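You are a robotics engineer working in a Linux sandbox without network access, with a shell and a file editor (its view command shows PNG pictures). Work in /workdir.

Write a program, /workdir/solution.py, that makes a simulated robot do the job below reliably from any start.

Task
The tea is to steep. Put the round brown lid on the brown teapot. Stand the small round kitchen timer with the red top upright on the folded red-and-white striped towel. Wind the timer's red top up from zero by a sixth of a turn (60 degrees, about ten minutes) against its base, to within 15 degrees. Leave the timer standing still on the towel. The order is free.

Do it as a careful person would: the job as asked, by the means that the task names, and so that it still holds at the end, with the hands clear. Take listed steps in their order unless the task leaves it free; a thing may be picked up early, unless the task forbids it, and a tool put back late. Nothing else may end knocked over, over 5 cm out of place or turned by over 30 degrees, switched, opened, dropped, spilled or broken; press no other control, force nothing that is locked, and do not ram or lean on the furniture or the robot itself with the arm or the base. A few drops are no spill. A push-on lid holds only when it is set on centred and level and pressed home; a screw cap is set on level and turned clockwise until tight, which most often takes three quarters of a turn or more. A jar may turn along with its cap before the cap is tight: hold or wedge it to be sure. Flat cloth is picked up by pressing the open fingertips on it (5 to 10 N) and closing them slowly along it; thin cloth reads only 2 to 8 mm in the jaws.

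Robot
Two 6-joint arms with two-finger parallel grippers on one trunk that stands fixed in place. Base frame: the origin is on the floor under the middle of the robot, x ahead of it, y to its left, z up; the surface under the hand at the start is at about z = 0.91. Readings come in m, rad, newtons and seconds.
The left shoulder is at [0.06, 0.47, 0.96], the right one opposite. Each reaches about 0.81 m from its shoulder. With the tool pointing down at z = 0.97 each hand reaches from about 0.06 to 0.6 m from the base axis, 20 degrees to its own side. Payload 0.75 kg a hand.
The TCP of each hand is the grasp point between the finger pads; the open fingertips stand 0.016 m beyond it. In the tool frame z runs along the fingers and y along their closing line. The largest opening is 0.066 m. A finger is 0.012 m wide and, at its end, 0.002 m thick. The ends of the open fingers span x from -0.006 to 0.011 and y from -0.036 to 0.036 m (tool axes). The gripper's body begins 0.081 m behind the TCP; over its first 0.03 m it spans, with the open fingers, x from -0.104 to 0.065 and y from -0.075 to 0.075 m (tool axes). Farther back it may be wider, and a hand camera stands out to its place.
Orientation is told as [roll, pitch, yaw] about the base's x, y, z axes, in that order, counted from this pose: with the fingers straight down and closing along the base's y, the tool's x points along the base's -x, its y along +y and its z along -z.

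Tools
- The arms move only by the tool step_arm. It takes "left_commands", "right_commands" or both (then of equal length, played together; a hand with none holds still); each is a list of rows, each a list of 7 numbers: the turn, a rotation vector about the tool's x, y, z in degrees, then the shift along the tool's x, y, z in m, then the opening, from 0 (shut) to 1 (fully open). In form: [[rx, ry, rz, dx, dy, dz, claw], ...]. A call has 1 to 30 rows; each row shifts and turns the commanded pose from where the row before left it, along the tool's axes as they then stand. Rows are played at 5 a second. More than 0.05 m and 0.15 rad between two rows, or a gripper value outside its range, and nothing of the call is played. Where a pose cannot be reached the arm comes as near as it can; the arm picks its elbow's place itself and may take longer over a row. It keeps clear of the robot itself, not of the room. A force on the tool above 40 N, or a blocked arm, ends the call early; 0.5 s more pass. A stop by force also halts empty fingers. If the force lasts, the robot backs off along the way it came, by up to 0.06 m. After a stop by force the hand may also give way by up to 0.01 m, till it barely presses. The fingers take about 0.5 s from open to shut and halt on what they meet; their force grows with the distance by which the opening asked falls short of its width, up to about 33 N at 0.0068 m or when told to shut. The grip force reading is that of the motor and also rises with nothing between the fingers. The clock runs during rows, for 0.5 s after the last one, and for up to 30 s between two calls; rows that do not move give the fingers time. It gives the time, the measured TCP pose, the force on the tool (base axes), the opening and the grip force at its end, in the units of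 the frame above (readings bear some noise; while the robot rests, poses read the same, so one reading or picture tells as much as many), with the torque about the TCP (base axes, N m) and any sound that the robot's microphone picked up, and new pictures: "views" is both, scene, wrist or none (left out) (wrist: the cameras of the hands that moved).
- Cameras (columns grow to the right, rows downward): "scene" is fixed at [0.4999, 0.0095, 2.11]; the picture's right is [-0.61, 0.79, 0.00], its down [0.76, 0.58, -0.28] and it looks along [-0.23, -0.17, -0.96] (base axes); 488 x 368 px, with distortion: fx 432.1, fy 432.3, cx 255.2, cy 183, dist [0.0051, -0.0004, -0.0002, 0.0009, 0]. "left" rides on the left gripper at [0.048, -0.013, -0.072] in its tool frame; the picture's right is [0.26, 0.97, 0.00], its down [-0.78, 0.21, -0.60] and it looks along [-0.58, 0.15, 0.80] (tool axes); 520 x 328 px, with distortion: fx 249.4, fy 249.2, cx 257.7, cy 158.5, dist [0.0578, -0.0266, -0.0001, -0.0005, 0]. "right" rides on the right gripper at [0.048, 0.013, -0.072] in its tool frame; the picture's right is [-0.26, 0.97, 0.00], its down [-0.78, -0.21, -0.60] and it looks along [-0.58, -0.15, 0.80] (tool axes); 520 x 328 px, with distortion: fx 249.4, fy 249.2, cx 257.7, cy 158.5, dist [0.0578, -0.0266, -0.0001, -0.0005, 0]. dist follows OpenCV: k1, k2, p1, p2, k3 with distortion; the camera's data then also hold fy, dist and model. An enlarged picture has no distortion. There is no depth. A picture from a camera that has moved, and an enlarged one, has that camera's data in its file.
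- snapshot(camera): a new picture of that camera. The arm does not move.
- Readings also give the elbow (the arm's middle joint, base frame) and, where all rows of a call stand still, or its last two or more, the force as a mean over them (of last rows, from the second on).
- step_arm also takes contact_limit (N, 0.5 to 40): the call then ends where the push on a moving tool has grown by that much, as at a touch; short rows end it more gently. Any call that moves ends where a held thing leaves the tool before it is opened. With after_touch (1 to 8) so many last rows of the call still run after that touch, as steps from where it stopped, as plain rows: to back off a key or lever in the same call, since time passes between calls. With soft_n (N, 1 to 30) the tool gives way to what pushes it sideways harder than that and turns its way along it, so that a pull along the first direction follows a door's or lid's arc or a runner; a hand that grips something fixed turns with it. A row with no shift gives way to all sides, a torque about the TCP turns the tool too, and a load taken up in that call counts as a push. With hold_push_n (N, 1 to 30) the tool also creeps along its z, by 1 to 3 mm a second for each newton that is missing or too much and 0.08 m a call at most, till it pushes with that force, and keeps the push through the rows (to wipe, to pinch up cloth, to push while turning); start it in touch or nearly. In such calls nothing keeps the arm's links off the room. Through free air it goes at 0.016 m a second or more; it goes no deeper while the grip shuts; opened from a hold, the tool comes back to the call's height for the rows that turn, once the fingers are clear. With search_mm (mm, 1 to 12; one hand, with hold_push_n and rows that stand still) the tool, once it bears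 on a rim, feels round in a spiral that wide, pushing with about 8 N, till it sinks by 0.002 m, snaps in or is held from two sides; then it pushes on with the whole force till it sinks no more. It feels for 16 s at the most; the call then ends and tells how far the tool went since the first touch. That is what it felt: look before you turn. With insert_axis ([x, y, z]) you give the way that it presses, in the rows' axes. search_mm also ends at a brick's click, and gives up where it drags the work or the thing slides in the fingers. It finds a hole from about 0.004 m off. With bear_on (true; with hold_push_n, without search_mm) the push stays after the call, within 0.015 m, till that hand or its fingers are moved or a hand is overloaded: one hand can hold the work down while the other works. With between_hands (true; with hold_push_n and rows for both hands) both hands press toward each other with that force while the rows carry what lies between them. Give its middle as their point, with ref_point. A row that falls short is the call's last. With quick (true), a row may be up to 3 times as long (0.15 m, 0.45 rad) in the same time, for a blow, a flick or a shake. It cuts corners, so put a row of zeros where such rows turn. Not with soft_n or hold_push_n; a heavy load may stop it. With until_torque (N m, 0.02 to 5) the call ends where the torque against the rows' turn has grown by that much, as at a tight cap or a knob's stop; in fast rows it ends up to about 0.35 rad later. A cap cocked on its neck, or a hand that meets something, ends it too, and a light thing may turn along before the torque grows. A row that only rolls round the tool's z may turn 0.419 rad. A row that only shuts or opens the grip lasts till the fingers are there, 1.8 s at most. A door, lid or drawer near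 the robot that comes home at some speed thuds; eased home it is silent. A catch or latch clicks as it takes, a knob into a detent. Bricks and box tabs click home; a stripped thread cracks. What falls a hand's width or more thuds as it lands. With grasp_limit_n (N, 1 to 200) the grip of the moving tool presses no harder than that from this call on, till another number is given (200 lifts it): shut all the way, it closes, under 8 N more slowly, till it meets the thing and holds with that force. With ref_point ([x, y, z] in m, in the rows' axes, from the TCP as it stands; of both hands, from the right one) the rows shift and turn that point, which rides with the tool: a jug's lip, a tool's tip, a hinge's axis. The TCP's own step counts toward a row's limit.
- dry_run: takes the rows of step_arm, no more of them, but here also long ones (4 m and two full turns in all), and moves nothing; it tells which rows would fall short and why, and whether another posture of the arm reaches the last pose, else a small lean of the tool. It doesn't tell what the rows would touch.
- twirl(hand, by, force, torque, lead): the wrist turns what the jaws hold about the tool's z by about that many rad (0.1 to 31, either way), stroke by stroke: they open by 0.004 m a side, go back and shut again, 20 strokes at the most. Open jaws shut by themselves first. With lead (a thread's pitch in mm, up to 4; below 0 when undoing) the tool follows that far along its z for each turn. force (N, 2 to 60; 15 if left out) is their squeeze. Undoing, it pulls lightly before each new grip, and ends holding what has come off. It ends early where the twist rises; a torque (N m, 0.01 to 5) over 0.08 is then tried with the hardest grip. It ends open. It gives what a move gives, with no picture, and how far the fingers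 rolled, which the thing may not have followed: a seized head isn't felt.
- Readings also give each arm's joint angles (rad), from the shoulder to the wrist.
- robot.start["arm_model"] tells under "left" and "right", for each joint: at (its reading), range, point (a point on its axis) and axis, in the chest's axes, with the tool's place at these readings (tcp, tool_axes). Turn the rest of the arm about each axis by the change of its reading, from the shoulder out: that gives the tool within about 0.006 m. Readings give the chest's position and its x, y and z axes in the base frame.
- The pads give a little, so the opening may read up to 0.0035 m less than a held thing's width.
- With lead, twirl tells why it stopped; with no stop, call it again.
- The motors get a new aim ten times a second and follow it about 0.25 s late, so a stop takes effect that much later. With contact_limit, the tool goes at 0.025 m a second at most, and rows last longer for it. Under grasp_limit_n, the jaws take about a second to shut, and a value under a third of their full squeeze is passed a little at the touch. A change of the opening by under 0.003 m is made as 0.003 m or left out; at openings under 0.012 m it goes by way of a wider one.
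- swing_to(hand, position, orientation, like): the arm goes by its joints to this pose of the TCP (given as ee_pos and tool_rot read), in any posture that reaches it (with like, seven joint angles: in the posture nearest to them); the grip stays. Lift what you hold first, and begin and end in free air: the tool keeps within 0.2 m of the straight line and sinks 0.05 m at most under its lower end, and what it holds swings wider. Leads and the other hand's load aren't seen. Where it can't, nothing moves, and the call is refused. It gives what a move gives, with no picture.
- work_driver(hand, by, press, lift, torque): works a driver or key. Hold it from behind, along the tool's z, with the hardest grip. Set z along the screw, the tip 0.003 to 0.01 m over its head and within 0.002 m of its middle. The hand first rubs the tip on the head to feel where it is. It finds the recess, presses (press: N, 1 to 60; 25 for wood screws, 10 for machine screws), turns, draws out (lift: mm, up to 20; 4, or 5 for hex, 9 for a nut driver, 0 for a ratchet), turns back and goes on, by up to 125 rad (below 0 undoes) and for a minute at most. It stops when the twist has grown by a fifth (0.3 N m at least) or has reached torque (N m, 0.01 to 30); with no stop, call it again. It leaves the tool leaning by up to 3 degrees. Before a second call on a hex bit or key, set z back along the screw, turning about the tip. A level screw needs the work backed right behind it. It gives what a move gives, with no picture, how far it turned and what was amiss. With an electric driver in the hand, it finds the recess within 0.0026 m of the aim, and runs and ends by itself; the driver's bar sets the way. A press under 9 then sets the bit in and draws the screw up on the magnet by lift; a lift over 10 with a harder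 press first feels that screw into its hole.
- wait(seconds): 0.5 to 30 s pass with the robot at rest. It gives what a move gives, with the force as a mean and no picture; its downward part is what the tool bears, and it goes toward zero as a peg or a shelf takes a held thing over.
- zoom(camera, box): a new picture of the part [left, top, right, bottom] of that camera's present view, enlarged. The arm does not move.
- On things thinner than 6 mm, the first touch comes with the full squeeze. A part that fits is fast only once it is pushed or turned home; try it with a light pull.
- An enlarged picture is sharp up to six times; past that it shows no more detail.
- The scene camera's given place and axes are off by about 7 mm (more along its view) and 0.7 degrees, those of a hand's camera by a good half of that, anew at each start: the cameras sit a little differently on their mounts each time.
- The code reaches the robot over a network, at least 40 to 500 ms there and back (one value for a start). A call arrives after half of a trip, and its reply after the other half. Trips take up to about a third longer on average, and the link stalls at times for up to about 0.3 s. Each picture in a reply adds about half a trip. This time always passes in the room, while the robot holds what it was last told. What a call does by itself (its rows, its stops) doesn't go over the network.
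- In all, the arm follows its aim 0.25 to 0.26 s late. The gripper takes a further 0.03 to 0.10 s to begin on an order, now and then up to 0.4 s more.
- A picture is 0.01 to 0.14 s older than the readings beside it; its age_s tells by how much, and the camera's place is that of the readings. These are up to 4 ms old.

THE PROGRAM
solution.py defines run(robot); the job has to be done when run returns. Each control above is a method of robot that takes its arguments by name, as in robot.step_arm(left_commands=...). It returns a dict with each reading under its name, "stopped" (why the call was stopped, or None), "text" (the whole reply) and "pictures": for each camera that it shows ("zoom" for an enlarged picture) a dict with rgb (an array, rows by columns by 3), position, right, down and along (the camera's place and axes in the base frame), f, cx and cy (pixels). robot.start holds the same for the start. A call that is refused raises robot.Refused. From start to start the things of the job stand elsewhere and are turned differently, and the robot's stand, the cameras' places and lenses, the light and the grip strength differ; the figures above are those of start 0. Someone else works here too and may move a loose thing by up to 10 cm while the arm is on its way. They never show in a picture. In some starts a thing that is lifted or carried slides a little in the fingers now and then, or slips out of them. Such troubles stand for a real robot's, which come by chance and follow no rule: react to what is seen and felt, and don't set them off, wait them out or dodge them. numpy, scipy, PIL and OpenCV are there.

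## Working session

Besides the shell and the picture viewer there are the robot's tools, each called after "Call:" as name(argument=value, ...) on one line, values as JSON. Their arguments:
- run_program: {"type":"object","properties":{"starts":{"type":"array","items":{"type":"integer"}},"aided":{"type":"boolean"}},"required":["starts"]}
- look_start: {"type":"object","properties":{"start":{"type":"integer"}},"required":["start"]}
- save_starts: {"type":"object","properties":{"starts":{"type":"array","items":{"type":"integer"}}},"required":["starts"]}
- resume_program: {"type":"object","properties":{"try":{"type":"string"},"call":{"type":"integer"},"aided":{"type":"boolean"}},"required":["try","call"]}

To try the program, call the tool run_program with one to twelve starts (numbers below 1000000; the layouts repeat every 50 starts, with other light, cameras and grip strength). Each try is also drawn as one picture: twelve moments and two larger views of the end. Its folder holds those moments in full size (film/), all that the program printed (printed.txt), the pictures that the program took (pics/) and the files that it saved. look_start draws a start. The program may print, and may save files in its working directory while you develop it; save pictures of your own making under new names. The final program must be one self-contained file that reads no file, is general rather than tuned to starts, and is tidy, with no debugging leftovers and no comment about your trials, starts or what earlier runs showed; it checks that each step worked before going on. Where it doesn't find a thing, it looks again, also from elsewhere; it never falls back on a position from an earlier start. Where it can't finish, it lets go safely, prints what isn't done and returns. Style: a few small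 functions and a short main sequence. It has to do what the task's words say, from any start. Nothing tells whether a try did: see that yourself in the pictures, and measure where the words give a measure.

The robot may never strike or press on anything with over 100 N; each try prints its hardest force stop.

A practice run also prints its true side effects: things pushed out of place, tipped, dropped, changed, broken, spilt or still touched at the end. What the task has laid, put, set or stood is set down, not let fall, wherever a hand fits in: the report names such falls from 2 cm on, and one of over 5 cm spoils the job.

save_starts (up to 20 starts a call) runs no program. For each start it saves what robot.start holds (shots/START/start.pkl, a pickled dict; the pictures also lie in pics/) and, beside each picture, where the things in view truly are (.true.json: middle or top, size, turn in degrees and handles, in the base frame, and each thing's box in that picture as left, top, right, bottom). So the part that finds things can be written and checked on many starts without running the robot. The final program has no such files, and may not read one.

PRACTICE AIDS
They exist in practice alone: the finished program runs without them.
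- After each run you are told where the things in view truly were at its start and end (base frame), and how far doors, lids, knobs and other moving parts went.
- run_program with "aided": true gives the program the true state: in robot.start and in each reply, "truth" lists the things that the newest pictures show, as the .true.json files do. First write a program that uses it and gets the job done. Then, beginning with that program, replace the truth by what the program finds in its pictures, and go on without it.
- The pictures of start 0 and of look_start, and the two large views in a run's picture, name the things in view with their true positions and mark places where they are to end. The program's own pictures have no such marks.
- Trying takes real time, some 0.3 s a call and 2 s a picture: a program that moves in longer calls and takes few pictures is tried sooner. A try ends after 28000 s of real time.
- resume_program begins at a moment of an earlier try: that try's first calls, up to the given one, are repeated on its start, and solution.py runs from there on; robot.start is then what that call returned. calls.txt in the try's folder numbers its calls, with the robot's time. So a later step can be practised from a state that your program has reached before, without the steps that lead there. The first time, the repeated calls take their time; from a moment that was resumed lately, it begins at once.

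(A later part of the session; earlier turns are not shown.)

View /workdir/dev/final_sheet.png

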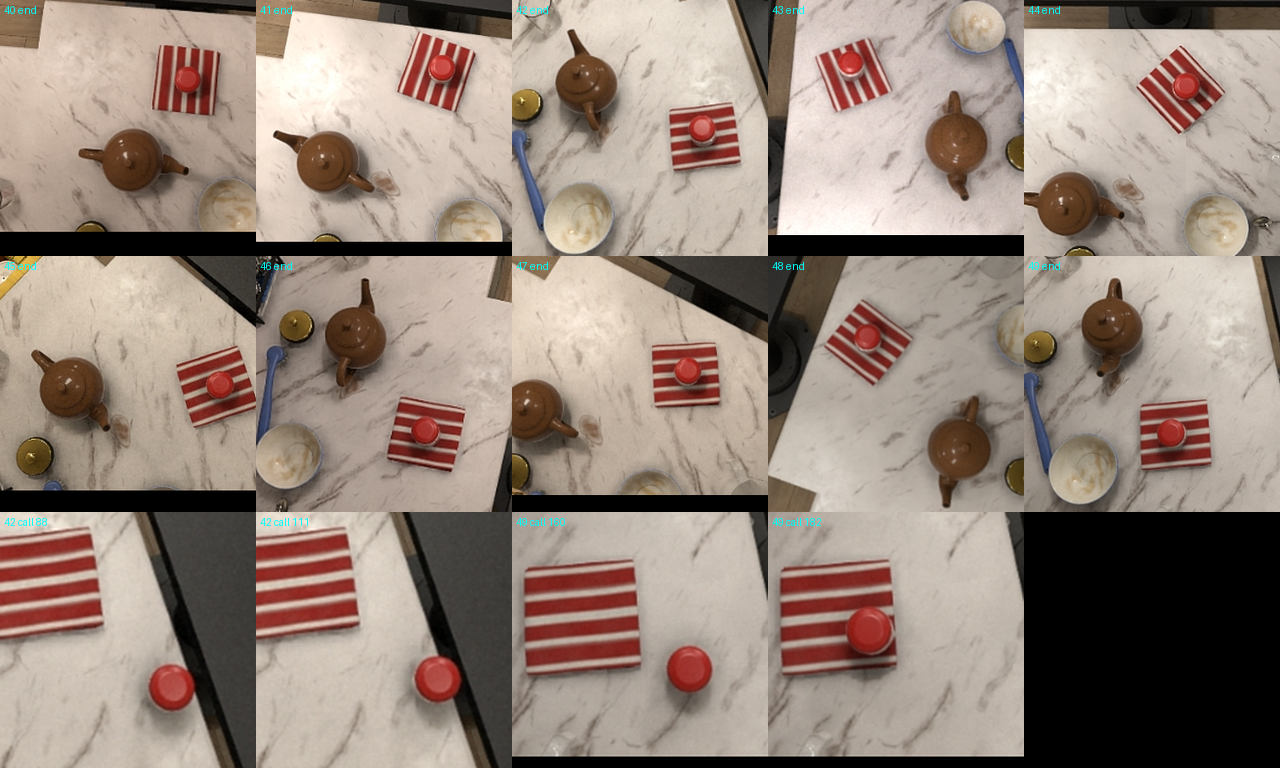

